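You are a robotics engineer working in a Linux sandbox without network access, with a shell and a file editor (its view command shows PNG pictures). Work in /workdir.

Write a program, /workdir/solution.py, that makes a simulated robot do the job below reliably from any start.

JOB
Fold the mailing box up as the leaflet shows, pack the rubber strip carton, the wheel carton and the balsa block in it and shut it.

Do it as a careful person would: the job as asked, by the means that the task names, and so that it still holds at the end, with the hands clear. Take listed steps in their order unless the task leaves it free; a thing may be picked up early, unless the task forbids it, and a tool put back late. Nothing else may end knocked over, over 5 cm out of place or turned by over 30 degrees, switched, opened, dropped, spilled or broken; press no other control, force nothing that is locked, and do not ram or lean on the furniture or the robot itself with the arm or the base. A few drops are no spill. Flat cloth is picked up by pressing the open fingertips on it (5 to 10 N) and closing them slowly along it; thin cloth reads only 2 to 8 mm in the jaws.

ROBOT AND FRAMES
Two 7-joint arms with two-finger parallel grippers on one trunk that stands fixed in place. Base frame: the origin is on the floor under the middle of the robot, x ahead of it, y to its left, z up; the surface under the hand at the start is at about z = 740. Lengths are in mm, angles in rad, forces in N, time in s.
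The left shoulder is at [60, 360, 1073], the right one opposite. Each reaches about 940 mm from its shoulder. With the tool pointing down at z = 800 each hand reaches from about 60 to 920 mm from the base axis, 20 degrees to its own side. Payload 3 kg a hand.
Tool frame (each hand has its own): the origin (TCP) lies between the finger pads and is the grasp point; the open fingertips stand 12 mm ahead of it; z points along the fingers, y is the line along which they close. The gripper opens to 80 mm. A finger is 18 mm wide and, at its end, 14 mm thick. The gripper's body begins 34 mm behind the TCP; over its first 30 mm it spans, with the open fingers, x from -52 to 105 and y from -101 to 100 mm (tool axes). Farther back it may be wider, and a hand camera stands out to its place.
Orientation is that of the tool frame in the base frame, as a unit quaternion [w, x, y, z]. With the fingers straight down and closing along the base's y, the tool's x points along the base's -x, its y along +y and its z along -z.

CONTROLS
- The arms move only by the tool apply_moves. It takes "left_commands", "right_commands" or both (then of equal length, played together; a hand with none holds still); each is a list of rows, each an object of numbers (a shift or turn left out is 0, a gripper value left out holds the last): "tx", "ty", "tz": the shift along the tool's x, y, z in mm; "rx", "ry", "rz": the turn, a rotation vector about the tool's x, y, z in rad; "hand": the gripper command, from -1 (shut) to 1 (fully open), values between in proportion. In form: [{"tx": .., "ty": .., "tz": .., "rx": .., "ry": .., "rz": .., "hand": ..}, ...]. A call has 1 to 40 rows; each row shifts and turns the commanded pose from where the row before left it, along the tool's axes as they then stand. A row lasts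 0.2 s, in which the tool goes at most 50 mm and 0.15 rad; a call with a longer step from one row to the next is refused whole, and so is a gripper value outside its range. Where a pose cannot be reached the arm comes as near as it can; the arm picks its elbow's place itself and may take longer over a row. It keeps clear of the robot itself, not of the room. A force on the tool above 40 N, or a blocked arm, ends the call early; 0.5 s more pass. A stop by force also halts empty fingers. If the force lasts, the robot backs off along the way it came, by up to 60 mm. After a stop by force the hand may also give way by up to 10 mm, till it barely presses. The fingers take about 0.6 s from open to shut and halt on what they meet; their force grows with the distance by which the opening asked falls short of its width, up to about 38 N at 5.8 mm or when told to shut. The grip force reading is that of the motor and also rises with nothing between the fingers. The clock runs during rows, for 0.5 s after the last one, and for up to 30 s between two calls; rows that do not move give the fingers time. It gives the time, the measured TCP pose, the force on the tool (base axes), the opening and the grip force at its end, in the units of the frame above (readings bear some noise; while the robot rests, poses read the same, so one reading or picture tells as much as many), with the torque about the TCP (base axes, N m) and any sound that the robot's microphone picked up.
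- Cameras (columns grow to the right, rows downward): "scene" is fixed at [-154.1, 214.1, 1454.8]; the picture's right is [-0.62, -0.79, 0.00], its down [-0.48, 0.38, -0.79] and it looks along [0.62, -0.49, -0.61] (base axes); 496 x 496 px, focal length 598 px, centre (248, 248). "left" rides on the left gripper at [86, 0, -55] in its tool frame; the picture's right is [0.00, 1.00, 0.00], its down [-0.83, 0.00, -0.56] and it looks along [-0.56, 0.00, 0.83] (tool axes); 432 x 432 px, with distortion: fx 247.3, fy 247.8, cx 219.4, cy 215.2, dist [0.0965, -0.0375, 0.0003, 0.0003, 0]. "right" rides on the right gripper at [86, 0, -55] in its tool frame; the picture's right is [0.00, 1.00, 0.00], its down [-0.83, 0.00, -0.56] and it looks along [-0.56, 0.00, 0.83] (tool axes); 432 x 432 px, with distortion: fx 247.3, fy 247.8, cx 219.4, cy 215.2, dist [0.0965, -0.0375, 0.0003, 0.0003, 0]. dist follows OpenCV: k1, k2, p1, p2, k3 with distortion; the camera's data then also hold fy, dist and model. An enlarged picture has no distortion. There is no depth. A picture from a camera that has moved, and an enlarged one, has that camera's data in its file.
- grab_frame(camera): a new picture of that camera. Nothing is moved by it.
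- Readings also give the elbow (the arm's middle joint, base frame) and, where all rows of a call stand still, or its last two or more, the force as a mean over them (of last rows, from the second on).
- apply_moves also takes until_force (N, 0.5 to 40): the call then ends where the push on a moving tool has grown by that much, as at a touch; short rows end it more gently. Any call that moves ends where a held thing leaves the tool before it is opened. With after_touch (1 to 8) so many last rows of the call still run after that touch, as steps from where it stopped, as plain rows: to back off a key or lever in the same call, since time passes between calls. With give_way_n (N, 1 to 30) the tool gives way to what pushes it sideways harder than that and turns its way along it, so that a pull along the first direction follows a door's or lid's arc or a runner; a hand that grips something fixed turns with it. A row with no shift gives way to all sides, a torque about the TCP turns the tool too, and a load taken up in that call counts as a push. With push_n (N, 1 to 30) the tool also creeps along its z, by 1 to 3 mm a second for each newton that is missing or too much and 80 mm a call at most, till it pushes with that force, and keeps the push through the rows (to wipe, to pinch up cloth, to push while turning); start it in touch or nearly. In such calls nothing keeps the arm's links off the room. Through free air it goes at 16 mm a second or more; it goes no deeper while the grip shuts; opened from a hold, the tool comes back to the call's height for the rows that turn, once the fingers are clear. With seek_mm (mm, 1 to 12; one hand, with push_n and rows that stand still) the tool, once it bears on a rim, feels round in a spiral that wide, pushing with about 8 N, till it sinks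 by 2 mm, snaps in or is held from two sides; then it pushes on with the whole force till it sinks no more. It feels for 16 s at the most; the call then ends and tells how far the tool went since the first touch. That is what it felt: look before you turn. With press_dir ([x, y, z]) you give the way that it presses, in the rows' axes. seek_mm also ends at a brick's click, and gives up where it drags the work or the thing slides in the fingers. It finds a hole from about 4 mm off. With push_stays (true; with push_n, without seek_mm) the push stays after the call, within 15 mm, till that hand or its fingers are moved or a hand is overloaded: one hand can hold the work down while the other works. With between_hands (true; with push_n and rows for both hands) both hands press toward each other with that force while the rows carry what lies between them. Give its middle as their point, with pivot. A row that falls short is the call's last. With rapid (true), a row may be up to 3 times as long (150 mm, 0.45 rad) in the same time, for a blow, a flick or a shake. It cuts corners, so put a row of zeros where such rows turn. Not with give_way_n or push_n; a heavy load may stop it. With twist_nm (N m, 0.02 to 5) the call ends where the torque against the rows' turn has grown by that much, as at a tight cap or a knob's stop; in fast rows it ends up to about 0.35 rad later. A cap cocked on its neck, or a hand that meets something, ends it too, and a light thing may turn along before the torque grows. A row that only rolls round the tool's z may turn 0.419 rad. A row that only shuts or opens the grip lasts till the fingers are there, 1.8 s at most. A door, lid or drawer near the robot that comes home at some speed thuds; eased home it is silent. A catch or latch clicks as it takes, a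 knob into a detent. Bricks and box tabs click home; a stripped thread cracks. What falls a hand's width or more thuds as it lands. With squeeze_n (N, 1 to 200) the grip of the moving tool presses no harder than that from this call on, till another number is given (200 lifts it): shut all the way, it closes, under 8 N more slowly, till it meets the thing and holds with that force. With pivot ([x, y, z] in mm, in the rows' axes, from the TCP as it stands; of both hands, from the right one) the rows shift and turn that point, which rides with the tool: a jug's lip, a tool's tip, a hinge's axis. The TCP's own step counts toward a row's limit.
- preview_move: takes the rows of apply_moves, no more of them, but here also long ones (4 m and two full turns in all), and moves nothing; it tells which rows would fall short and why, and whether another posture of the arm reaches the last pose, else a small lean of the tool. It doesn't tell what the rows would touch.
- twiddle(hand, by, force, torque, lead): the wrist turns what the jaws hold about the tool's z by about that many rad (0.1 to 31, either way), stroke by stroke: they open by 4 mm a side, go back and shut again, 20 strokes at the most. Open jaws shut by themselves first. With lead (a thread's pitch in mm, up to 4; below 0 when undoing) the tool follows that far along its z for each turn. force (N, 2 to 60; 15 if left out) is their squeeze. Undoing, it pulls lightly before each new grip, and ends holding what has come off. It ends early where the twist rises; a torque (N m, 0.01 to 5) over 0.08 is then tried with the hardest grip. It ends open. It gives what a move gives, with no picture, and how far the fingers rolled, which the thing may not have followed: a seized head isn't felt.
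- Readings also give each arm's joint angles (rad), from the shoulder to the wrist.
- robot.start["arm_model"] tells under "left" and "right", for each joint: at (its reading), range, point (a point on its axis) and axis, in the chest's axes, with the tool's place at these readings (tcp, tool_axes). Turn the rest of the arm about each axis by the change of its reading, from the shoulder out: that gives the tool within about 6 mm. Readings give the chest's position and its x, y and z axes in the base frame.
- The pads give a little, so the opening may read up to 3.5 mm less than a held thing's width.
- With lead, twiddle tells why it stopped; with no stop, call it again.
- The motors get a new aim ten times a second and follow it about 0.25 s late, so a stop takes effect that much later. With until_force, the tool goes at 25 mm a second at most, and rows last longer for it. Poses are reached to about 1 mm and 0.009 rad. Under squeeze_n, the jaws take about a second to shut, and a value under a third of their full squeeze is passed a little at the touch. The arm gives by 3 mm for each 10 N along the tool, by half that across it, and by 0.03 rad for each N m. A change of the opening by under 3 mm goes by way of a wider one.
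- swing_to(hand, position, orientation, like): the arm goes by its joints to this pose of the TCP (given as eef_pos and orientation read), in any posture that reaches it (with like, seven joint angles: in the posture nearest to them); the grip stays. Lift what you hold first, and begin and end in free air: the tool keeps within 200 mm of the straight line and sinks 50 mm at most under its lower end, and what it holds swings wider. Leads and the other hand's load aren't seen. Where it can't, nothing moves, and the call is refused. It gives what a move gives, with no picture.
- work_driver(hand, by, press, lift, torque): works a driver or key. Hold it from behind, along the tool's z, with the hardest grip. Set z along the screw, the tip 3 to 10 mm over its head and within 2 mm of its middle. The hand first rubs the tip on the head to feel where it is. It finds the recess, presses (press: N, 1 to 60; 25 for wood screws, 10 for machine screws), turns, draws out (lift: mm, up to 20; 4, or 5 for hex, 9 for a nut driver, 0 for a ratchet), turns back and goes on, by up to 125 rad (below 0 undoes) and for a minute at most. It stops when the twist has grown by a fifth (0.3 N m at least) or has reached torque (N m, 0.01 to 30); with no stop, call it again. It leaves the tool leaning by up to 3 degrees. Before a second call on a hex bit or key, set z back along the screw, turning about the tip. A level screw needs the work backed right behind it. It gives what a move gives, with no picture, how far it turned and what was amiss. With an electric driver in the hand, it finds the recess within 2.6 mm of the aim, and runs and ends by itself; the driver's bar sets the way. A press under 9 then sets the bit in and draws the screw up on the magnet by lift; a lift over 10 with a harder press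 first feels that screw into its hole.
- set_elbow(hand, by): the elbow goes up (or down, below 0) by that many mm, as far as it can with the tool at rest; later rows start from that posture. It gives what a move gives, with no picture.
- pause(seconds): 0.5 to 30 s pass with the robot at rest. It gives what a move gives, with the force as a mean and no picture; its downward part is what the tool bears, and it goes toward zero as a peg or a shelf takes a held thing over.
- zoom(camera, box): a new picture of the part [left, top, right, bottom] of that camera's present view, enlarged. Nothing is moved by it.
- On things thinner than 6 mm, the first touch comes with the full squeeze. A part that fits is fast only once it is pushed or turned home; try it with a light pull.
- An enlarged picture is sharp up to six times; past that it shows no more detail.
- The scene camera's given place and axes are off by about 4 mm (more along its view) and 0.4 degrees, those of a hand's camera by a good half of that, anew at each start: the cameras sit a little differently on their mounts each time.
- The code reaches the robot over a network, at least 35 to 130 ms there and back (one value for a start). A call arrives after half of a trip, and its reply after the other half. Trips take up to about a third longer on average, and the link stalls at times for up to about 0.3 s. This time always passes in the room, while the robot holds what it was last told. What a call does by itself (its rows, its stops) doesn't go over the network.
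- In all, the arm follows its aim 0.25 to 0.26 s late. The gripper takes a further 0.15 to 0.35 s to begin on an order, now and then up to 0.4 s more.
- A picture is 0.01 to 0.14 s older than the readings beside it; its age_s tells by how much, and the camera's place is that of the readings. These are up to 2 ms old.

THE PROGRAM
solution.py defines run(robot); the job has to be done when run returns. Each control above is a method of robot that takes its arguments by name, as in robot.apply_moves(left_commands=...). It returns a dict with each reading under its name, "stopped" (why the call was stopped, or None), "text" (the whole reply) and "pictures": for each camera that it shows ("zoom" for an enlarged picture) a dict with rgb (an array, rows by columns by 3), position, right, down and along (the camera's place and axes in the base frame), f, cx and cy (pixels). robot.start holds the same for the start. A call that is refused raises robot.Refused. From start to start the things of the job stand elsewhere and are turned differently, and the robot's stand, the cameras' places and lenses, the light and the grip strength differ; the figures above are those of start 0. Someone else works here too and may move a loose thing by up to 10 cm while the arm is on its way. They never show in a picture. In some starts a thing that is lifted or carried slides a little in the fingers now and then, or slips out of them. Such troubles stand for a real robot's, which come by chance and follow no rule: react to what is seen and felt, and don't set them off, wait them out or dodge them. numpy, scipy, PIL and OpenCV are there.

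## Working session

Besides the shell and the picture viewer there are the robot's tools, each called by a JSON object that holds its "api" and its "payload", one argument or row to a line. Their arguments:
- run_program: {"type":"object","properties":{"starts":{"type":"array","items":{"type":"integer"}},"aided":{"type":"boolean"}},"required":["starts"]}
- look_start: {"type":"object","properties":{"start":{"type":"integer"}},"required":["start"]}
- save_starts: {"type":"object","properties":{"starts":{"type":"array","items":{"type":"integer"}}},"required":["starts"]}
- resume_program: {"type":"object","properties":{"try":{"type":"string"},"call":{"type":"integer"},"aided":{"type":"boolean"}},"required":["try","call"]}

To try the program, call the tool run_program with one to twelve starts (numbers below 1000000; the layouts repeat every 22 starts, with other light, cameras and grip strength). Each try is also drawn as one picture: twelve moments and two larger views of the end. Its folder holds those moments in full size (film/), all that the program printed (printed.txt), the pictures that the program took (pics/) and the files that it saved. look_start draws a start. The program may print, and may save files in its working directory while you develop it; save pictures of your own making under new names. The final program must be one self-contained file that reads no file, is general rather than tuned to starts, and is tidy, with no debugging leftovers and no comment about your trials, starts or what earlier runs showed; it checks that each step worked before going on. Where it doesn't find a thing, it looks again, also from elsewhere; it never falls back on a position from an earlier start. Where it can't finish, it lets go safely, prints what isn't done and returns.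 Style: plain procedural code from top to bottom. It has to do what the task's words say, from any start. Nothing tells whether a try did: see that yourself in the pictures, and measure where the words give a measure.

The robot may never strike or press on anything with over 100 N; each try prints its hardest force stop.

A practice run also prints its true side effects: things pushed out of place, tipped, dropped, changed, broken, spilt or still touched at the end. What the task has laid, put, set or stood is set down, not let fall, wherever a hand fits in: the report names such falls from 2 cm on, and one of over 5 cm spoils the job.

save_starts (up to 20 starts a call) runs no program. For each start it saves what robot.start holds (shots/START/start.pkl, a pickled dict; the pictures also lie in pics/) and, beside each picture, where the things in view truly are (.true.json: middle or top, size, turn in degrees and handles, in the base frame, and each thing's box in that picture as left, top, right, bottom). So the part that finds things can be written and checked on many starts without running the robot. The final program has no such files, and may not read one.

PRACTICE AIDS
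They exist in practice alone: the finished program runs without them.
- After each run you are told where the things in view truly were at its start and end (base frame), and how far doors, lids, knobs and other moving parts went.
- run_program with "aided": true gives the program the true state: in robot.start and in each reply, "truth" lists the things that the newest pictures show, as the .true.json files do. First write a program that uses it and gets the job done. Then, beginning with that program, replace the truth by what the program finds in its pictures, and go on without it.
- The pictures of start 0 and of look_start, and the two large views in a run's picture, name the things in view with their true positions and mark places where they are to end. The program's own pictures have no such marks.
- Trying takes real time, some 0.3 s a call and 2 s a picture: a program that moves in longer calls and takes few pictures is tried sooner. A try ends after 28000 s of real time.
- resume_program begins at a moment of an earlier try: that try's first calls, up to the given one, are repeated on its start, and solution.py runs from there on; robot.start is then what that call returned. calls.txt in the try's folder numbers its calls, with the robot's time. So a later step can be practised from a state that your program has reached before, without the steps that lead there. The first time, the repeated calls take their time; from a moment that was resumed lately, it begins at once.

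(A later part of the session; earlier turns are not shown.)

View /tmp/a.png

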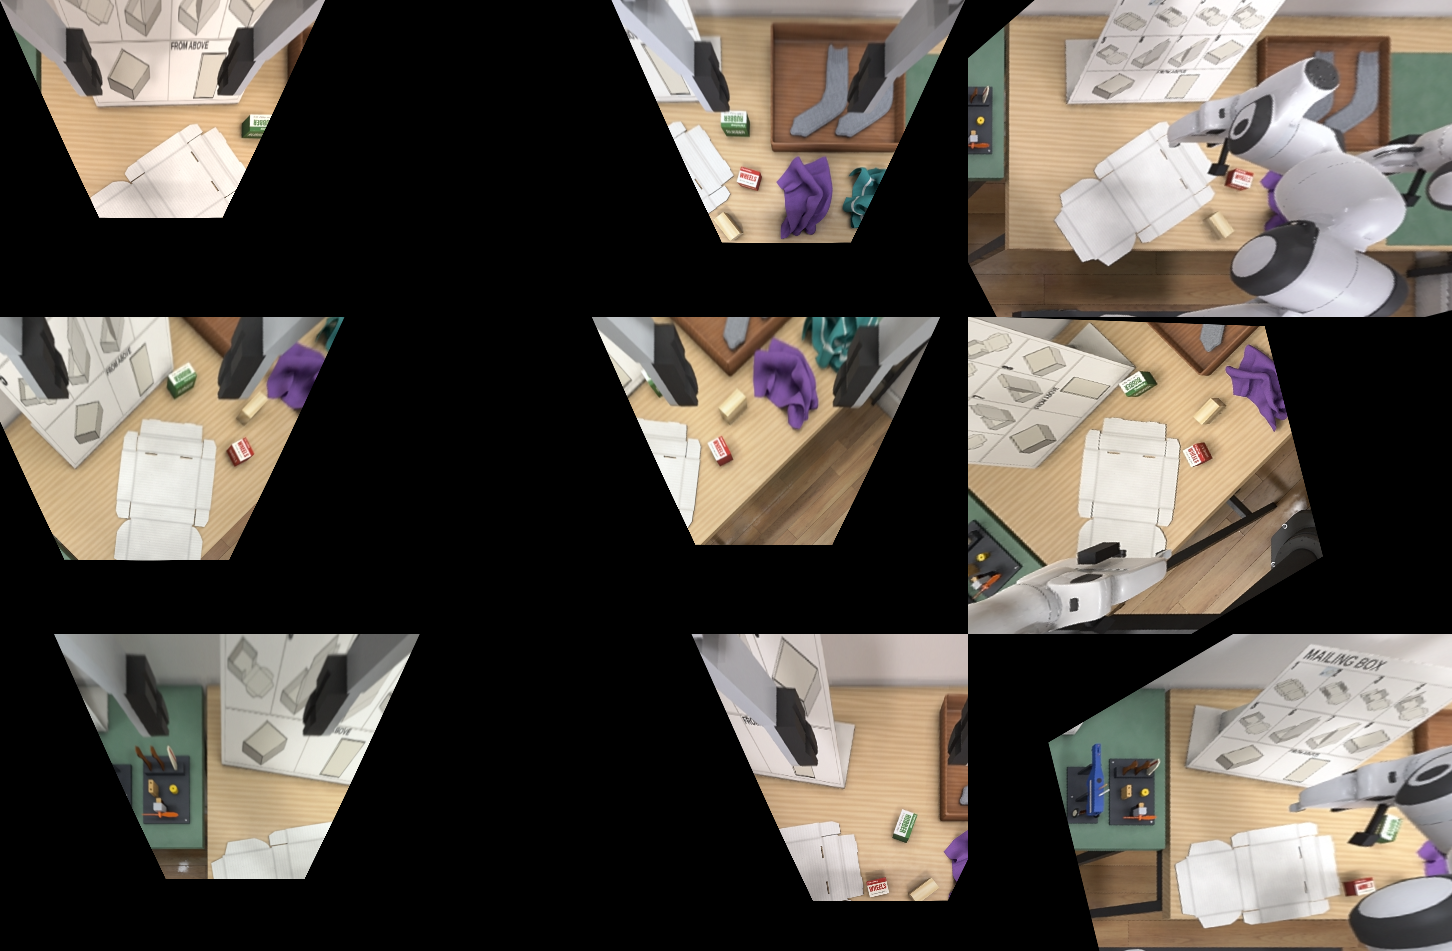

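```bash
cd /workdir; ls; ls dev; ls runs | tail -20; cat dev/mk dev/p; wc -l dev/*.py
```

```text
dev
pics
runs
shots
solution.py
start0
arm.py
body.py
e1.py
e10.py
e11.py
e12.py
e13.py
e14.py
e15.py
e16.py
e17.py
e18.py
e2.py
e3.py
e4.py
e5.py
e6.py
e7.py
e8.py
e9.py
kin.py
lib0.py
lib1.py
mk
mont.py
p
plan.py
truths.py
023_start9
024_start9
025_start9
026_start9
027_start9
028_start9
029_start9
030_start9
031_start9
032_start9
033_start9
034_start9
035_start9
036_start9
037_start9
038_start9
039_start9
040_start9
041_start9
042_start9
#!/bin/sh
cat "$@" > /workdir/solution.py
#!/bin/sh
cat $(ls -d /workdir/runs/* | tail -1)/printed.txt | sed -E 's/ (LFE|RFE|LS|RS|FW|WT|IW)=[0-9]*//g' | head -${1:-30}
   48 dev/arm.py
   38 dev/body.py
   26 dev/e1.py
   25 dev/e10.py
   23 dev/e11.py
   21 dev/e12.py
   11 dev/e13.py
   11 dev/e14.py
   12 dev/e15.py
   31 dev/e16.py
    8 dev/e17.py
   28 dev/e18.py
   17 dev/e2.py
   10 dev/e3.py
   24 dev/e4.py
   21 dev/e5.py
   29 dev/e6.py
   21 dev/e7.py
   14 dev/e8.py
   12 dev/e9.py
   23 dev/kin.py
  147 dev/lib0.py
  220 dev/lib1.py
   16 dev/mont.py
   36 dev/plan.py
    7 dev/truths.py
  879 total
```

```bash
cd /workdir/dev; cat lib0.py arm.py plan.py
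```

```text
import numpy as np, json, cv2
from scipy.spatial.transform import Rotation as Rot
from PIL import Image
np.set_printoptions(precision=1, suppress=True, linewidth=160)
G = {}
def rv(v): return Rot.from_rotvec(v).as_matrix()
def Rz(d): return rv([0,0,np.radians(d)])
def Rx(d): return rv([np.radians(d),0,0])
def Ry(d): return rv([0,np.radians(d),0])
def V(*a): return np.array(a,float)
DOWN = np.diag([-1.,1,-1])
def note(r):
    G['last']=r
    for l in r.get('text','').split('\n'):
        if any(k in l for k in ('click','sound','heard','thud','crack','microphone')): print('  SOUND',r.get('t'),l[:150])
    if 'left_eef_pos' in r or 'right_eef_pos' in r: G['r'] = {**G.get('r',{}), **r}
    if r.get('truth'):
        for t in r['truth']: G.setdefault('T',{})[t['name'].replace('mailing box ','')] = t
    return r
def meas(h):
    r=G['r']; q=r[h+'_orientation']
    return np.array(r[h+'_eef_pos'],float), Rot.from_quat([q[1],q[2],q[3],q[0]]).as_matrix()
def force(h): return np.array(G['r'][h+'_ft_force'],float)
def init(robot):
    G.clear(); G['robot']=robot; note(robot.start)
    if 'left_eef_pos' not in robot.start or 'right_eef_pos' not in robot.start: note(robot.pause(seconds=0.5))
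    G['cmd']={h:meas(h) for h in ('left','right')}
def rows_between(a,b,n):
    out=[]; w=Rot.from_matrix(a[1].T@b[1]).as_rotvec()/n; R=a[1]; d=(b[0]-a[0])/n
    for i in range(n):
        t=R.T@d; out.append(dict(tx=float(t[0]),ty=float(t[1]),tz=float(t[2]),rx=float(w[0]),ry=float(w[1]),rz=float(w[2]))); R=R@rv(w)
    return out
def nsteps(a,b,step,turn):
    return max(1,int(np.ceil(max(np.linalg.norm(b[0]-a[0])/step, np.linalg.norm(Rot.from_matrix(a[1].T@b[1]).as_rotvec())/turn))))
def move(step=45,turn=0.14,grip=None,tail=0,**kw):
    """left=[(p,R),...], right=[...] in the base frame"""
    paths={h:kw.pop(h) for h in ('left','right') if h in kw}
    paths={h:([p] if isinstance(p,tuple) else p) for h,p in paths.items()}
    cur={h:G['cmd'][h] for h in paths}; rows={h:[] for h in paths}
    guard(paths)
    for i in range(max(len(p) for p in paths.values())):
        tg={h:p[min(i,len(p)-1)] for h,p in paths.items()}
        n=max(nsteps(cur[h],tg[h],step,turn) for h in paths)
        for h in paths: rows[h]+=rows_between(cur[h],tg[h],n); cur[h]=tg[h]
    for h in paths:
        rows[h]+=[dict(tx=0.0) for _ in range(tail)]
        if grip is not None:
            g=grip.get(h) if isinstance(grip,dict) else grip
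            if g is not None: rows[h][0]['hand']=float(g/40-1)
    N=len(next(iter(rows.values())))
    for i in range(0,N,40):
        r=note(G['robot'].apply_moves(**{h+'_commands':rows[h][i:i+40] for h in rows},**kw))
        short=[h for h in paths if h+' hand out of reach' in r['text']]
        if short:
            G['short']=[l for l in r['text'].split('\n') if 'hand out of reach' in l]
            if not G.get('quiet'): print('  short:',G['short'])
            for h in paths: G['cmd'][h]=meas(h) if h in short else cur[h]
            return r
        if r['stopped']:
            if not kw.get('until_force'): print('  stopped:',r['stopped'])
            for h in paths: G['cmd'][h]=meas(h)
            return r
    for h in paths: G['cmd'][h]=cur[h]
    return r
def grip(h,w,**kw):
    return note(G['robot'].apply_moves(**{h+'_commands':[dict(hand=float(w/40-1))]},**kw))
def frame(c): return note(G['robot'].grab_frame(camera=c))['pictures'][c]
def zoom(c,b): return note(G['robot'].zoom(camera=c,box=[int(x) for x in b]))['pictures']['zoom']
def true_box():
    b=G['T']['mailing box']; a=b['yaw']
    G['B']=(V(b['centre'][0],b['centre'][1],740),Rz(a)); return G['B']
def W(p,R=None):
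    o,Q=G['B']
    return o+Q@np.array(p,float) if R is None else (o+Q@np.array(p,float),Q@R)
def inbox(p):
    o,Q=G['B']; return Q.T@(np.array(p,float)-o)
def project(pic,P):
    d=np.asarray(P,float)-pic['position']; z=d@pic['along']; x=d@pic['right']/z; y=d@pic['down']/z
    if pic.get('dist') is not None:
        k1,k2,p1,p2,k3=pic['dist']; r2=x*x+y*y; s=1+k1*r2+k2*r2**2+k3*r2**3
        x,y=x*s+2*p1*x*y+p2*(r2+2*x*x), y*s+p1*(r2+2*y*y)+2*p2*x*y
    return np.stack([pic['cx']+pic['f']*x,pic['cy']+pic.get('fy',pic['f'])*y],-1)
def st(h,tag=''):
    p,R=meas(h); r=G['r']
    e=G['B'][1].T@(p-G['cmd'][h][0]); ea=np.degrees(Rot.from_matrix(R@G['cmd'][h][1].T).as_rotvec())
    print(f"{tag} {h[0]} p={inbox(p)} F={G['B'][1].T@force(h)} w={r[h+'_grip_width']}", r.get("sound",""))
SHORT={'left side':'LS','right side':'RS','left front ear':'LFE','right front ear':'RFE','left back ear':'LBE','right back ear':'RBE','front wall':'FW','wall top':'WT','inner wall':'IW','back wall':'BW','lid':'LID','left lid wing':'LW','right lid wing':'RW','lid flap':'FL'}
def ang(tag=''):
    T={t['name'].replace('mailing box ',''):t for t in G['last'].get('truth',[])}
    s=' '.join(f"{SHORT[k]}={T[k]['now']:.0f}" for k in SHORT if k in T and abs(T[k]["now"])>0.6)
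    b=T.get('mailing box')
    print('   ',tag,s, (f"box {inbox(b['centre'])} yaw {b['yaw']} tilt {b['tilt']}" if b else ''))
def touch_down(h,f=3,depth=15,**kw):
    p,R=G['cmd'][h]; return move(**{h:(p-V(0,0,depth),R)},step=2,until_force=f,**kw)
def hold(h,f=15):
    R=G['cmd'][h][1]
    r=note(G['robot'].apply_moves(**{h+'_commands':[dict(tx=0)]*5},push_n=f,push_stays=True,press_dir=[float(x) for x in R.T@V(0,0,-1)]))
    G['cmd'][h]=(meas(h)[0]-V(0,0,f/3.3),R); return r
def fold_pose(o,u,side,phi,pt,w=0.0,ref='mid'):
    """tool pose in a crease's frame: o on the crease at table level, u outward, camera toward side*(z x u); pt=(u,z) of the reference point"""
    z=V(0,0,1); f=np.radians(phi)
    a=np.sin(f)*u-np.cos(f)*z; b=np.cos(f)*u+np.sin(f)*z
    x=side*np.cross(z,u); R=np.column_stack([x,np.cross(a,x),a])
    p=o+pt[0]*u+pt[1]*z-12.3*a
    if ref=='inner': p=p+b*w/2
    if ref=='outer': p=p-b*w/2
    return W(p,R)
def look(h,cam,target,up=(0,0,1),flip=False):
    """pose that puts the hand camera at cam looking at target (box frame)"""
    al=np.array(target,float)-cam; al/=np.linalg.norm(al)
    dn=np.array(up,float); dn=dn-al*(dn@al); dn/=np.linalg.norm(dn)
    rt=np.cross(dn,al)
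    C=np.column_stack([[0,1,0],[-.827,0,-.562],[-.562,0,.827]])
    R=Rot.from_matrix(np.column_stack([rt,dn,al])@C.T).as_matrix()
    return W(np.array(cam)-R@V(86,0,-55),R)
def watch(c,P,half=60):
    pic=G.get('pic_'+c)
    if c!='scene':
        p,R=meas(c); pic=dict(position=p+R@V(86,0,-55),right=R@V(0,1,0),down=R@V(-.827,0,-.562),along=R@V(-.562,0,.827),f=247.3,cx=219.4,cy=215.2); n=432
    else: pic=G['robot'].start['pictures']['scene']; n=496
    u,v=np.clip(project(pic,W(P)),half,n-half); return zoom(c,[u-half,v-half,u+half,v+half])
def tilt_of(h,u):
    a=meas(h)[1][:,2]; return np.degrees(np.arcsin(a@(G['B'][1]@u)))
def rebox():
    T={t['name']:t for t in G['last'].get('truth',[])}
    if 'mailing box' not in T: print('NO BOX'); return
    b=T['mailing box']; c=V(*b['centre'][:2]); a=np.radians(b['yaw'])
    if 'mailing box lid' in T and abs(T['mailing box lid']['now'])<5 and abs(T.get('mailing box back wall',{'now':0})['now'])<5:
        v=V(*T['mailing box lid']['centre'][:2])-c; a=np.arctan2(v[1],v[0])-np.pi/2
    G['B']=(V(c[0],c[1],740),Rz(np.degrees(a)))
def grab_hold(h,xy,R,w=0,f=22):
    """press a fingertip pair on the card"""
    low=12.3*abs(R[2,2])+9*abs(R[2,0])+3
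    move(**{h:W((xy[0],xy[1],low+40),R)},grip=w); move(**{h:W((xy[0],xy[1],low+4),R)})
    move(**{h:W((xy[0],xy[1],low-2),R)},step=1.5); hold(h,f)
def lift_edge(h,o,u,side,L,w=0,pen=6.5,top=65,show=False):
    P=lambda *a,**k: fold_pose(o,u,side,*a,**k)
    off=13.3 if w==0 else -w/2
    move(**{h:P(0,(L+off+5,50))},grip=w); move(**{h:P(0,(L+off+5,4))})
    move(**{h:[P(0,(L+off+5,-0.7)),P(0,(L+off-pen+2,-0.7))]},step=1.6)
    if show: st(h,'edge')
    def at(a):
        t=np.radians(a); return P(0,(L*np.cos(t)+off-np.interp(a,[0,15,40,60],[pen,pen,3,1]),L*np.sin(t)-np.interp(a,[0,20,45,65],[0.7,0.7,7,18])))
    for A in ([(0,3,6,10),(15,20,25),(35,45),(55,top)] if show else [(0,3,6,10,15,20,25,35,45,55,top)]):
        move(**{h:[at(a) for a in A]},step=4)
        if show: st(h,A[-1]); ang()
    move(**{h:P(0,(L+off+3,26))},step=20); move(**{h:P(0,(L+off+3,70))}); ang('lifted')
import numpy as np
from scipy.spatial.transform import Rotation as Rot
SIDE={'left':1,'right':-1}
DH=[(0,0,0),(0,0,-90),(0,316,90),(82.5,0,90),(-82.5,384,-90),(0,0,90),(88,0,90)]
LOW=np.array([-2.86,-1.72,-2.86,0.1,-2.86,-0.57,-3.64]); HIGH=np.array([2.86,1.72,2.86,3.03,2.86,3.12,2.07])
SGN=np.array([1,1,1,-1,1,-1,1.])
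BALLS=np.array([(2,0,0,-60,58),(2,0,0,-110,60),(2,82,60,0,56),(2,82,20,0,56),
(3,0,0,20,56),(3,0,0,60,56),(3,-82,100,0,58),(3,-82,60,0,56),
(4,0,30,0,52),(4,0,80,0,50),(4,0,0,-220,56),(4,0,45,-180,45),(4,0,75,-135,34),(4,0,85,-90,33),(4,0,90,-50,34),(4,0,-10,0,52),
(5,88,36,0,46),(5,88,0,0,46),(5,88,-20,0,45),(5,44,0,0,48),(6,0,0,75,46)]
+[(7,0,y,z,25) for y in (-81,-49,-16,16,49,81) for z in (-58,-80)]+[(7,-38,0,-60,19),(7,-38,0,-76,19),(7,86,0,-58,22),(7,60,0,-72,14),(7,38,0,-85,14),(7,0,0,0,16),(7,0,0,-22,22)],float)
def links(h,q):
    """frames of the seven links and the tool; the left arm is the right one's mirror image"""
    T=np.eye(4); T[:3,3]=(60,-360,1073); out=[]
    for (a,d,al),t in zip(DH,q*SGN+[0,0,0,0,0,np.pi,0]):
        ca,sa,c,s=(al==0)*1.,al/90,np.cos(t),np.sin(t)
        T=T@np.array([[c,-s,0,a],[s*ca,c*ca,-sa,-d*sa],[s*sa,c*sa,ca,d*ca],[0,0,0,1]]); out.append(T)
    out.append(T@np.array([[-1,0,0,0],[0,-1,0,0],[0,0,1,207.],[0,0,0,1]])); out=np.array(out)
    if h=='left': out[:,1,:]*=-1; out[7,:3,1]*=-1
    return out
def balls(h,q):
    F=links(h,q)[BALLS[:,0].astype(int)]
    return np.c_[np.einsum('nij,nj->ni',F[:,:3,:3],BALLS[:,1:4])+F[:,:3,3],BALLS[:,4]]
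def gap(a,b): return (np.linalg.norm(a[:,None,:3]-b[None,:,:3],axis=2)-a[:,None,3]-b[None,:,3]).min()
def rotvec(M):
    w=np.array([M[2,1]-M[1,2],M[0,2]-M[2,0],M[1,0]-M[0,1]])/2; s=np.linalg.norm(w)
    return w if s<1e-9 else w/s*np.arctan2(s,(np.trace(M)-1)/2)
def swivel(h,F):
    s,e,w=F[0,:3,3],F[3,:3,3],F[5,:3,3]; a=(w-s)/np.linalg.norm(w-s)
    out=np.cross([0,0,1],a)*SIDE[h]; out/=np.linalg.norm(out); up=np.cross(a,out)*SIDE[h]
    return np.degrees(np.arctan2((e-s)@out,(e-s)@up))
def ik(h,q,pose,sw=None,n=60):
    q=np.array(q,float)
    for i in range(n):
        F=links(h,q); e=np.r_[(pose[0]-F[7,:3,3])/1000,rotvec(pose[1]@F[7,:3,:3].T)]
        ds=0 if sw is None else np.radians(sw-swivel(h,F))
        err=np.linalg.norm(e[:3])*1000+np.linalg.norm(e[3:])*200
        if err<0.5 and abs(ds)<0.02: break
        A=F[:7,:3,2]*SGN[:,None]*-SIDE[h]
        J=np.r_[np.cross(A,F[7,:3,3]-F[:7,:3,3]).T/1000,A.T]
        k=min(1,0.05/max(np.linalg.norm(e[:3]),1e-9),0.2/max(np.linalg.norm(e[3:]),1e-9))
        P=J.T@np.linalg.inv(J@J.T+1e-4*np.eye(6)); dq=P@(e*k)
        if sw is not None:
            a=F[5,:3,3]-F[0,:3,3]; a/=np.linalg.norm(a); r=F[3,:3,3]-F[0,:3,3]; t=np.cross(a,r)*-SIDE[h]
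            g=np.r_[np.cross(A[:3],r)@t/(t@t),0,0,0,0]; nl=g-P@J@g
            dq+=nl*np.clip(ds,-0.15,0.15)/max(g@nl,0.02)
        q=np.clip(q+dq,LOW,HIGH)
    return q,err
def solve(h,pose,sw,q=None):
    if q is None:
        q=Q0.copy(); F=links(h,q); x=F[7,:3,:3].T@pose[1][:,0]; d=pose[0]-F[0,:3,3]; d0=F[7,:3,3]-F[0,:3,3]
        b=-SIDE[h]*(np.arctan2(d[1],d[0])-np.arctan2(d0[1],d0[0])); q[0]+=b
        F=links(h,q); x=F[7,:3,:3].T@pose[1][:,0]
        q[6]=(q[6]-SIDE[h]*np.arctan2(x[1],x[0])+0.785+np.pi)%(2*np.pi)-np.pi-0.785
        q,e=ik(h,np.clip(q,LOW,HIGH),pose,sw,60)
        if e>2 and min(q[6]-LOW[6],HIGH[6]-q[6])<0.02:
            q[6]=LOW[6]+HIGH[6]-q[6]; q,e=ik(h,q,pose,sw,60)
        return q,e
    return ik(h,q,pose,sw,40)
def postures(h,poses,sws=(15,35,55,75)):
    out=[]
    for sw in sws:
        q,e=solve(h,poses[0],sw); Q=[q]
        for p in poses[1:]:
            if e>2: break
            q,e=ik(h,q,p,None,40); Q.append(q)
        if e>2: continue
        Q=np.array(Q); m=min((Q-LOW).min(),(HIGH-Q).min(),(Q[:,3].min()-0.6)/2)
        out.append((sw,m,Q,[balls(h,q) for q in Q]))
    return out
def rate(left,right):
    best=None
    A=postures('left',left); B=postures('right',right)
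    for a in A:
        for b in B:
            n=max(len(left),len(right))
            g=min(gap(a[3][min(i,len(left)-1)],b[3][min(i,len(right)-1)]) for i in range(n))
            s=min(g,60)+100*min(a[1],b[1],0.3)-0.05*(abs(a[0]-40)+abs(b[0]-40))
            if best is None or s>best['score']: best=dict(score=round(s),gap=round(g),margin=round(min(a[1],b[1]),2),sw=(a[0],b[0]),left=a[2][0],right=b[2][0])
    return best
def swing_like(h,pose,q):
    q,e=ik(h,q,pose,swivel(h,links(h,q)),60); x=Rot.from_matrix(pose[1]).as_quat(); t=G['r']['t']
    r=note(G['robot'].swing_to(hand=h,position=pose[0].tolist(),orientation=[x[3],x[0],x[1],x[2]],like=q.tolist())); G['cmd'][h]=pose
    print('swing',h,round(e,1),'took',round(r['t']-t,1),r['stopped'],np.abs(joints(h)-q).max().round(2))
```

```bash
cd /workdir/dev; cat lib1.py
```

```text
S=lambda a:np.sin(np.radians(a)); C=lambda a:np.cos(np.radians(a))
TIP=12.3
def wait(s): return note(G['robot'].pause(seconds=s))
def tipat(x,y,z,R):
    """TCP pose whose fingertip middle is at x,y,z (box frame)"""
    return W(V(x,y,z)-TIP*R[:,2],R)
def lowest(R,w=0): return 9*abs(R[2,0])+(13.3+w/2)*abs(R[2,1])
def press(h,x,y,R,f=26,z=3,w=0):
    z0=z+lowest(R,w)
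    move(**{h:[tipat(x,y,z0+60,R),tipat(x,y,z0+5,R)]},grip=w)
    move(**{h:[tipat(x,y,z0-1,R),tipat(x,y,z0-f/3.2,R)]},step=2.2); st(h,'press')
def rise(h,dz=60):
    p,R=G['cmd'][h]; move(**{h:[(p+V(0,0,12),R),(p+V(0,0,dz),R)]})
def edge_pose(o,u,R,uu,z):
    """fingertips upright, their face toward the crease at uu from it"""
    off=13.3*abs(R[:,1]@u)+9*abs(R[:,0]@u)
    p=o+u*(uu+off); return tipat(p[0],p[1],z,R)
def fold_path(o,u,R,L,A):
    out=[]
    for a in A:
        if a<=90: out.append(edge_pose(o,u,R,L*C(a)+1.5*S(a)-np.interp(a,[0,40,60,90],[6,6,3,2]),max(-0.5,L*S(a)-np.interp(a,[0,8,40,60,90],[0,6.5,7,10,11]))))
        else:
            r=L-11; out.append(edge_pose(o,u,R,r*C(a)-0.5*S(a),1.5+r*S(a)+0.5*C(a)))
    return out
def lift(h,o,u,R,L,top=58):
    P=lambda uu,z: edge_pose(o,u,R,uu,z)
    move(**{h:[P(L+6,70),P(L+6,4)]},grip=0)
    move(**{h:[P(L+5,-1),P(L-6,-1)]},step=2); st(h,'edge')
    move(**{h:[P(L*C(a)-8.5,L*S(a)-1) for a in (0,4,8,14,20,26,32)]},step=6); st(h,'up'); ang()
    move(**{h:[P(L+6,L*S(32)),P(L+8,4)]},step=12)
    move(**{h:[P(L+6,-0.5),P(L-4,-0.5)]},step=3.5); ang('rest')
    move(**{h:fold_path(o,u,R,L,[a for a in (8,14,20,26,32,40,48,58,70,82,95,110,122,134) if a<top]+[top])},step=8); st(h,'top'); ang()
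    move(**{h:[P(L+4,L*S(min(top,90))-6),P(L+4,75)]},step=25); ang('rest')
def crease(h,o,u,R,L,top=137,stay=5):
    P=lambda uu,z: edge_pose(o,u,R,uu,z)
    move(**{h:[P(L+8,70),P(L+8,6)]})
    move(**{h:fold_path(o,u,R,L,(18,30,42,56,72,90,106,122,top))},step=14); st(h,'top'); ang()
    wait(stay)
    move(**{h:fold_path(o,u,R,L,(115,90,65))+[P(L*C(65)+5,80)]},step=30); ang('rest')
def ear(h,s,e,R,sig=80,top=138,stay=4):
    up=V(s*C(sig),0,S(sig)); n=V(-s*S(sig),0,C(sig)); y=V(0,e,0)
    def at(a,gap=0,dz=0):
        d=y*C(a)+n*S(a); m=y*S(a)-n*C(a); m[2]=0; m/=np.linalg.norm(m)
        p=V(96.5*s,75.6*e,1.5)+43*up+33*d
        off=V(0,0,0)+13.3*R[:,1]*np.clip(3*(R[:,1]@m),-1,1)+9*R[:,0]*np.clip(3*(R[:,0]@m),-1,1)
        q=p+off+m*(1.5+gap); return tipat(q[0],q[1],p[2]-16+dz,R)
    move(**{h:[at(0,8,50),at(0,8)]})
    move(**{h:[at(a) for a in (0,20,40,60,80,100,120,top)]},step=22); st(h,'ear'); ang()
    wait(stay)
    move(**{h:[at(a) for a in (110,85,62)]+[at(62,0,50)]},step=40); ang('rest')
def drag(dx,dy,dyaw):
    R=Rz(-90)@DOWN; Q=Rz(90)@DOWN
    pl=lambda z:tipat(0,200,z,R); pr=lambda z:tipat(0,-50,z,Q)
    move(left=pl(120),right=pr(120),grip=0); move(left=pl(8),right=pr(8)); move(left=pl(0.5),right=pr(0.5),step=2)
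    st('left'); st('right')
    o,M=G['B']; L=[];Rr=[]
    for t in np.linspace(0,1,9)[1:]:
        G['B']=(o+t*V(dx,dy,0),Rz(t*dyaw)@M); L.append(pl(0.5)); Rr.append(pr(0.5))
    move(left=L,right=Rr,step=20); st('left'); st('right'); ang()
    move(left=pl(100),right=pr(100))
def overview(h='left'):
    R=Rz(-90 if h=='left' else 90)@DOWN
    move(**{h:W((0,-40 if h=='right' else 200,330),Rx(-10 if h=='left' else -25)@R)}); frame(h); rebox(); print(len(G['last']['truth']),'things'); ang()
Q0=np.array([-1.33,0.47,1.51,2.56,-0.77,0.7,-0.77])
def lean(az,t): return Rz(az-90)@Rx(-t)@Rz(-90)@DOWN
def face(az): return Rz(az-180)@DOWN
def joints(h): return np.array(G['r'][h+'_joint angles'])
def swing(h,pose,sw=45):
    q,err=ik(h,Q0,pose,sw,150); x=Rot.from_matrix(pose[1]).as_quat(); t=G['r']['t']
    r=note(G['robot'].swing_to(hand=h,position=pose[0].tolist(),orientation=[x[3],x[0],x[1],x[2]],like=q.tolist())); G['cmd'][h]=pose
    print('swing',h,round(err,1),'took',round(r['t']-t,1),r['stopped'],joints(h)-q)
def state(tag=''):
    print('  #',tag,'t',G['r']['t'],'swivel',[round(swivel(h,links(h,joints(h)))) for h in SIDE],'gap',round(gap(balls('left',joints('left')),balls('right',joints('right')))))
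def relocate(h,x,y,yaw,s=-1,at=0):
    R=face(-90 if h=='right' else 90)
    move(**{h:[tipat(101*s,at,80,R)]},grip=45); move(**{h:tipat(101*s,at,18,R)}); grip(h,0); st(h,'pinch'); ang()
    G['B']=(W((4.5*s,0,0)),G['B'][1])
    o,M=G['B']; a=np.degrees(np.arctan2(M[1,0],M[0,0])); P=[]
    for t in np.linspace(0,1,5)[1:]:
        G['B']=(o+t*(V(x,y,740)-o),Rz(a+t*(yaw-a))); P.append(tipat(96.5*s,at,18,R))
    move(**{h:P},step=25,turn=0.08); ang('moved'); grip(h,45); move(**{h:tipat(96.5*s,at,80,R)}); ang('let go')
def press(h,x,y,R,f=26,z=3,w=0):
    z0=z+lowest(R,w)
    move(**{h:[tipat(x,y,z0+60,R),tipat(x,y,z0+4,R)]},grip=w)
    move(**{h:[tipat(x,y,z0-1,R),tipat(x,y,z0-f/3.3,R)]},step=2.2)
    if force(h)[2]<f-3:
        p=G['cmd'][h][0]; move(**{h:(p-V(0,0,min(5,(f-force(h)[2])/3)),R)},step=2.2)
    st(h,'press')
def fold_up(h,o,u,R,L,top=137,stay=5):
    P=lambda uu,z: edge_pose(o,u,R,uu,z)
    move(**{h:[P(L+6,70),P(L+6,4)]},grip=0)
    move(**{h:[P(L+5,-1),P(L-4,-1)]},step=2); st(h,'edge')
    e=(inbox(meas(h)[0])-o)@u-13.3-L; f=(G['B'][1].T@force(h))@u
    print('edge off by',round(e,1),'f',round(f,1)); o=o+u*e
    move(**{h:[P(L*C(a)-8.5,L*S(a)-1) for a in (0,4,8,14,20,26,32)]},step=6); st(h,'up'); ang()
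    move(**{h:[P(L+4,L*S(32)),P(L+6,4)]},step=12)
    move(**{h:[P(L+4,-0.5),P(L-5,-0.5)]},step=3.5); ang('rest')
    o=o-u*3
    move(**{h:fold_path(o,u,R,L,[a for a in (8,14,20,26,32,40,48,58,70,82,95,110,122,134) if a<top-3]+[top])},step=10); st(h,'top'); ang()
    if stay: wait(stay)
    move(**{h:fold_path(o,u,R,L,[a for a in (115,90,65) if a<top])+[P(L*C(45)+5,L*S(45)),P(L*C(45)+5,80)]},step=30); ang('rest')
def take_wall(h,s,y,R,sig=75):
    x=s*(96.5+25*C(sig))
    move(**{h:[tipat(x,y,85,R)]},grip=45); move(**{h:tipat(x,y,23,R)}); grip(h,0); st(h,'pinch')
    G['B']=(W((x-96.5*s,0,0)),G['B'][1])
def carry(h,s,y,R,X,Y,yaw,z=23):
    o,M=G['B']; a=np.degrees(np.arctan2(M[1,0],M[0,0])); P=[]
    for t in np.linspace(0,1,5)[1:]:
        G['B']=(o+t*(V(X,Y,740)-o),Rz(a+t*(yaw-a))); P.append(tipat(96.5*s,y,z,R))
    move(**{h:P},step=25,turn=0.08); ang('moved')
def roll_pose(x,R,psi,r,push=2):
    c=V(np.interp(psi,[-90,0,90],[-79,-74.3,-72.3]),np.interp(psi,[-90,0,90],[50,51.2,46.5]))
    p=c+r*V(C(psi),-S(psi))+(1.5-push)*V(S(psi),C(psi))
    return tipat(x,p[0]+9*np.sign(psi),p[1],R)

def between(a,b,t): return a[0]+t*(b[0]-a[0]), a[1]@rv(t*Rot.from_matrix(a[1].T@b[1]).as_rotvec())
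def guard(paths):
    q={h:joints(h) for h in SIDE}; cur=dict(G['cmd']); low=999
    for i in range(max(len(p) for p in paths.values())):
        tg={h:p[min(i,len(p)-1)] for h,p in paths.items()}
        n=max(nsteps(cur[h],tg[h],25,0.15) for h in paths)
        for k in range(1,n+1):
            for h in paths: q[h]=ik(h,q[h],between(cur[h],tg[h],k/n))[0]
            low=min(low,gap(balls('left',q['left']),balls('right',q['right'])))
        cur.update(tg)
    if low<25: print('  gap',round(low))
    if low<G.get('mingap',8): raise RuntimeError('hands too close')
def chain(fw,wt,iw,r):
    """point r along the inner wall: (outward of the front crease, height)"""
    return V(0,1.5)+45*V(C(fw),S(fw))+6.7*V(C(fw+wt),S(fw+wt))+r*V(C(fw+wt+iw),S(fw+wt+iw))
def jaw(x,u,z,w,t=0,corner=1,cam=180):
    """closing along the box's y, leaning outward by t; the inner finger's corner (1 far, 0 gap side) at u outward of the front crease"""
    R=Rx(t)@face(cam); d=Rx(t)@V(0,1,0); p=V(x,-79-u,z)-d*(w/2+13.3*corner)
    return tipat(*p,R)
def fold_up(h,o,u,R,L,top=137,stay=5):
    P=lambda uu,z: edge_pose(o,u,R,uu,z)
    move(**{h:[P(L+7,70),P(L+7,5)]},grip=0)
    dz=inbox(meas(h)[0])[2]-TIP-5; z0=0.9-dz
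    move(**{h:[P(L+6,z0),P(L-4,z0)]},step=2); st(h,'edge')
    e=(inbox(meas(h)[0])-o)@u-(13.3*abs(R[:,1]@u)+9*abs(R[:,0]@u))-L; f=(G['B'][1].T@force(h))@u
    print('edge off by',round(e,1),'f',round(f,1),'dz',round(dz,1)); o=o+u*e
    move(**{h:[P(L*C(a)-5,L*S(a)+z0) for a in (0,4,8,14,20,26,33,40)]},step=6); st(h,'up'); ang()
    move(**{h:[P(L+4,L*S(32)),P(L+6,4)]},step=12)
    move(**{h:[P(L+4,z0),P(L-2,z0)]},step=3); ang('rest')
    o=o-u*3
    move(**{h:fold_path(o,u,R,L,[a for a in (14,20,26,32,40,48,58,70,82,95,110,122,134) if a<top-3]+[top])},step=10); st(h,'top'); ang()
    if stay: wait(stay)
    move(**{h:fold_path(o,u,R,L,[a for a in (115,90,65) if a<top])+[P(L*C(45)+5,L*S(45)),P(L*C(45)+5,80)]},step=30); ang('rest')
def press(h,x,y,R,f=24,z=3,w=0):
    z0=z+lowest(R,w)
    move(**{h:[tipat(x,y,z0+60,R),tipat(x,y,z0+4,R)]},grip=w)
    e=meas(h)[0]-G['cmd'][h][0]
    move(**{h:(G['cmd'][h][0]-e-V(0,0,6),R if 0 else G['cmd'][h][1])},step=1.3)
    for i in range(4):
        d=f-force(h)[2]
        if abs(d)<3: break
        p,Q=G['cmd'][h]; move(**{h:(p-V(0,0,np.clip(d/3.2,-6,6)),Q)},step=1.6)
    st(h,'press')
def fold_up(h,o,u,R,L,top=137,stay=5):
    P=lambda uu,z: edge_pose(o,u,R,uu,z)
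    move(**{h:[P(L+7,70),P(L+7,5)]},grip=0)
    dz=inbox(meas(h)[0])[2]-TIP-5; z0=0.9-dz
    move(**{h:[P(L+6,z0),P(L-4,z0)]},step=2); st(h,'edge')
    e=(inbox(meas(h)[0])-o)@u-(13.3*abs(R[:,1]@u)+9*abs(R[:,0]@u))-L; f=(G['B'][1].T@force(h))@u
    print('edge off by',round(e,1),'f',round(f,1),'dz',round(dz,1)); o=o+u*e
    move(**{h:[P(L*C(a)-3.5,L*S(a)+z0) for a in (0,4,8,14,20,26,33,40)]},step=6); st(h,'up'); ang()
    move(**{h:[P(L+4,L*S(32)),P(L+6,4)]},step=12)
    move(**{h:[P(L+4,z0),P(L-2,z0)]},step=3); ang('rest')
    o=o-u*2
    move(**{h:fold_path(o,u,R,L,[a for a in (14,20,26,32,40,48,58,70,82,95,110,122,134) if a<top-3]+[top])},step=10); st(h,'top'); ang()
    if stay: wait(stay)
    move(**{h:fold_path(o,u,R,L,[a for a in (115,90,65) if a<top])+[P(L*C(45)+5,L*S(45)),P(L*C(45)+5,80)]},step=30); ang('rest')
def err(h): return G['B'][1].T@(meas(h)[0]-G['cmd'][h][0])
def fold_up(h,o,u,R,L,top=137,stay=5):
    P=lambda uu,z: edge_pose(o,u,R,uu,z)
    move(**{h:[P(L+16,70),P(L+16,4)]},grip=0); print('e',err(h))
    move(**{h:P(L+11,3)},step=3); print('e',err(h)); z0=1.2-err(h)[2]*0.7
    move(**{h:P(L+6,z0)},step=2.5); print('e',err(h)); z0+=1.2-(inbox(meas(h)[0])[2]-TIP)
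    move(**{h:P(L-4,z0)},step=2.5); st(h,'edge'); print('e',err(h))
    e=(inbox(meas(h)[0])-o)@u-(13.3*abs(R[:,1]@u)+9*abs(R[:,0]@u))-L; f=(G['B'][1].T@force(h))@u
    print('edge off by',round(e,1),'f',round(f,1)); o=o+u*e
    move(**{h:[P(L*C(a)-3.5,L*S(a)+z0) for a in (0,4,8,14,20,26,33,40)]},step=6); st(h,'up'); ang()
    move(**{h:[P(L+4,L*S(32)),P(L+6,4)]},step=12)
    move(**{h:[P(L+4,z0+1),P(L-2,z0+1)]},step=3); ang('rest')
    o=o-u*2
    move(**{h:fold_path(o,u,R,L,[a for a in (14,20,26,32,40,48,58,70,82,95,110,122,134) if a<top-3]+[top])},step=10); st(h,'top'); ang()
    for s in (stay if isinstance(stay,tuple) else (stay,)):
        move(**{h:fold_path(o,u,R,L,[a for a in (65,90,115) if a<top]+[top] if G.get('again') else [top])},step=15); G['again']=1
        wait(s); st(h,s); ang()
        move(**{h:fold_path(o,u,R,L,[a for a in (115,90,65,50) if a<top])},step=15); ang('rest')
    G['again']=0
    move(**{h:[P(L*C(45)+5,L*S(45)),P(L*C(45)+5,80)]},step=30); ang('rest')
def fold_up(h,o,u,R,L,top=158,stay=12):
    off=13.3*abs(R[:,1]@u)+9*abs(R[:,0]@u)
    P=lambda uu,z: edge_pose(o,u,R,uu,z)
    zt=lambda: inbox(meas(h)[0])[2]-TIP
    ut=lambda: (inbox(meas(h)[0])-o)@u-off
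    f=lambda: (G['B'][1].T@force(h))@u
    move(**{h:[P(L+13,70),P(L+13,4)]},grip=0); move(**{h:P(L+9,2.5)},step=3); z0=1.2-0.7*(zt()-2.5)
    for pen in (6.5,8,8):
        for uu in np.arange(L+3,L-16,-4):
            move(**{h:P(uu,z0)},step=2.5)
            if f()>3.5: break
            z0+=0.6*(1.2-zt())
        print('edge off',round(ut()-L,1),'f',round(f(),1),'z',round(zt(),1)); o=o+u*(ut()-L)
        move(**{h:[P((L-pen)*C(a)+0.0,(L-pen+3)*S(a)+z0) for a in (0,3,7,13,20,27)]},step=5); st(h,'up'); ang()
        if f()>2.5: break
        move(**{h:[P(L+9,L*S(27)),P(L+9,2.5)]},step=10)
    move(**{h:[P((L-pen)*C(a),(L-pen+3)*S(a)+z0) for a in (34,42)]+[P(L+4,L*S(30)),P(L+6,5)]},step=9); ang('rest')
    move(**{h:[P(L+3,z0+1),P(L-3,z0+1)]},step=3)
    move(**{h:fold_path(o,u,R,L,(14,20,26,32,40,48,58,70,82,95,110,122,134,145))},step=10); st(h,'top'); ang()
    for t,s in ((top,stay),(top+10,stay)):
        move(**{h:fold_path(o,u,R,L,(100,125,145))},step=12) if t>top else 0
        move(**{h:fold_path(o,u,R,L,(t,))},step=2); wait(s); st(h,t); print(G['last']['truth'] and [(x['name'][12:],x['now']) for x in G['last']['truth'] if 'wing' in x['name']])
        move(**{h:fold_path(o,u,R,L,(125,100,65))},step=15); wait(1); print([(x['name'][12:],x['now']) for x in G['last']['truth'] if 'wing' in x['name']])
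    move(**{h:[P(L*C(45)+5,L*S(45)),P(L*C(45)+5,80)]},step=30); ang('rest')
def lid_pose(b,l,s,t,x=0,push=0):
    g=b+l; R=lean(90,t); n=V(0,S(g),-C(g))
    p=V(x,79+45*C(b)+s*C(g),1.5+45*S(b)+s*S(g))+n*(1.5-push+9*abs(R[:,0]@n))
    return tipat(*p,R)
```

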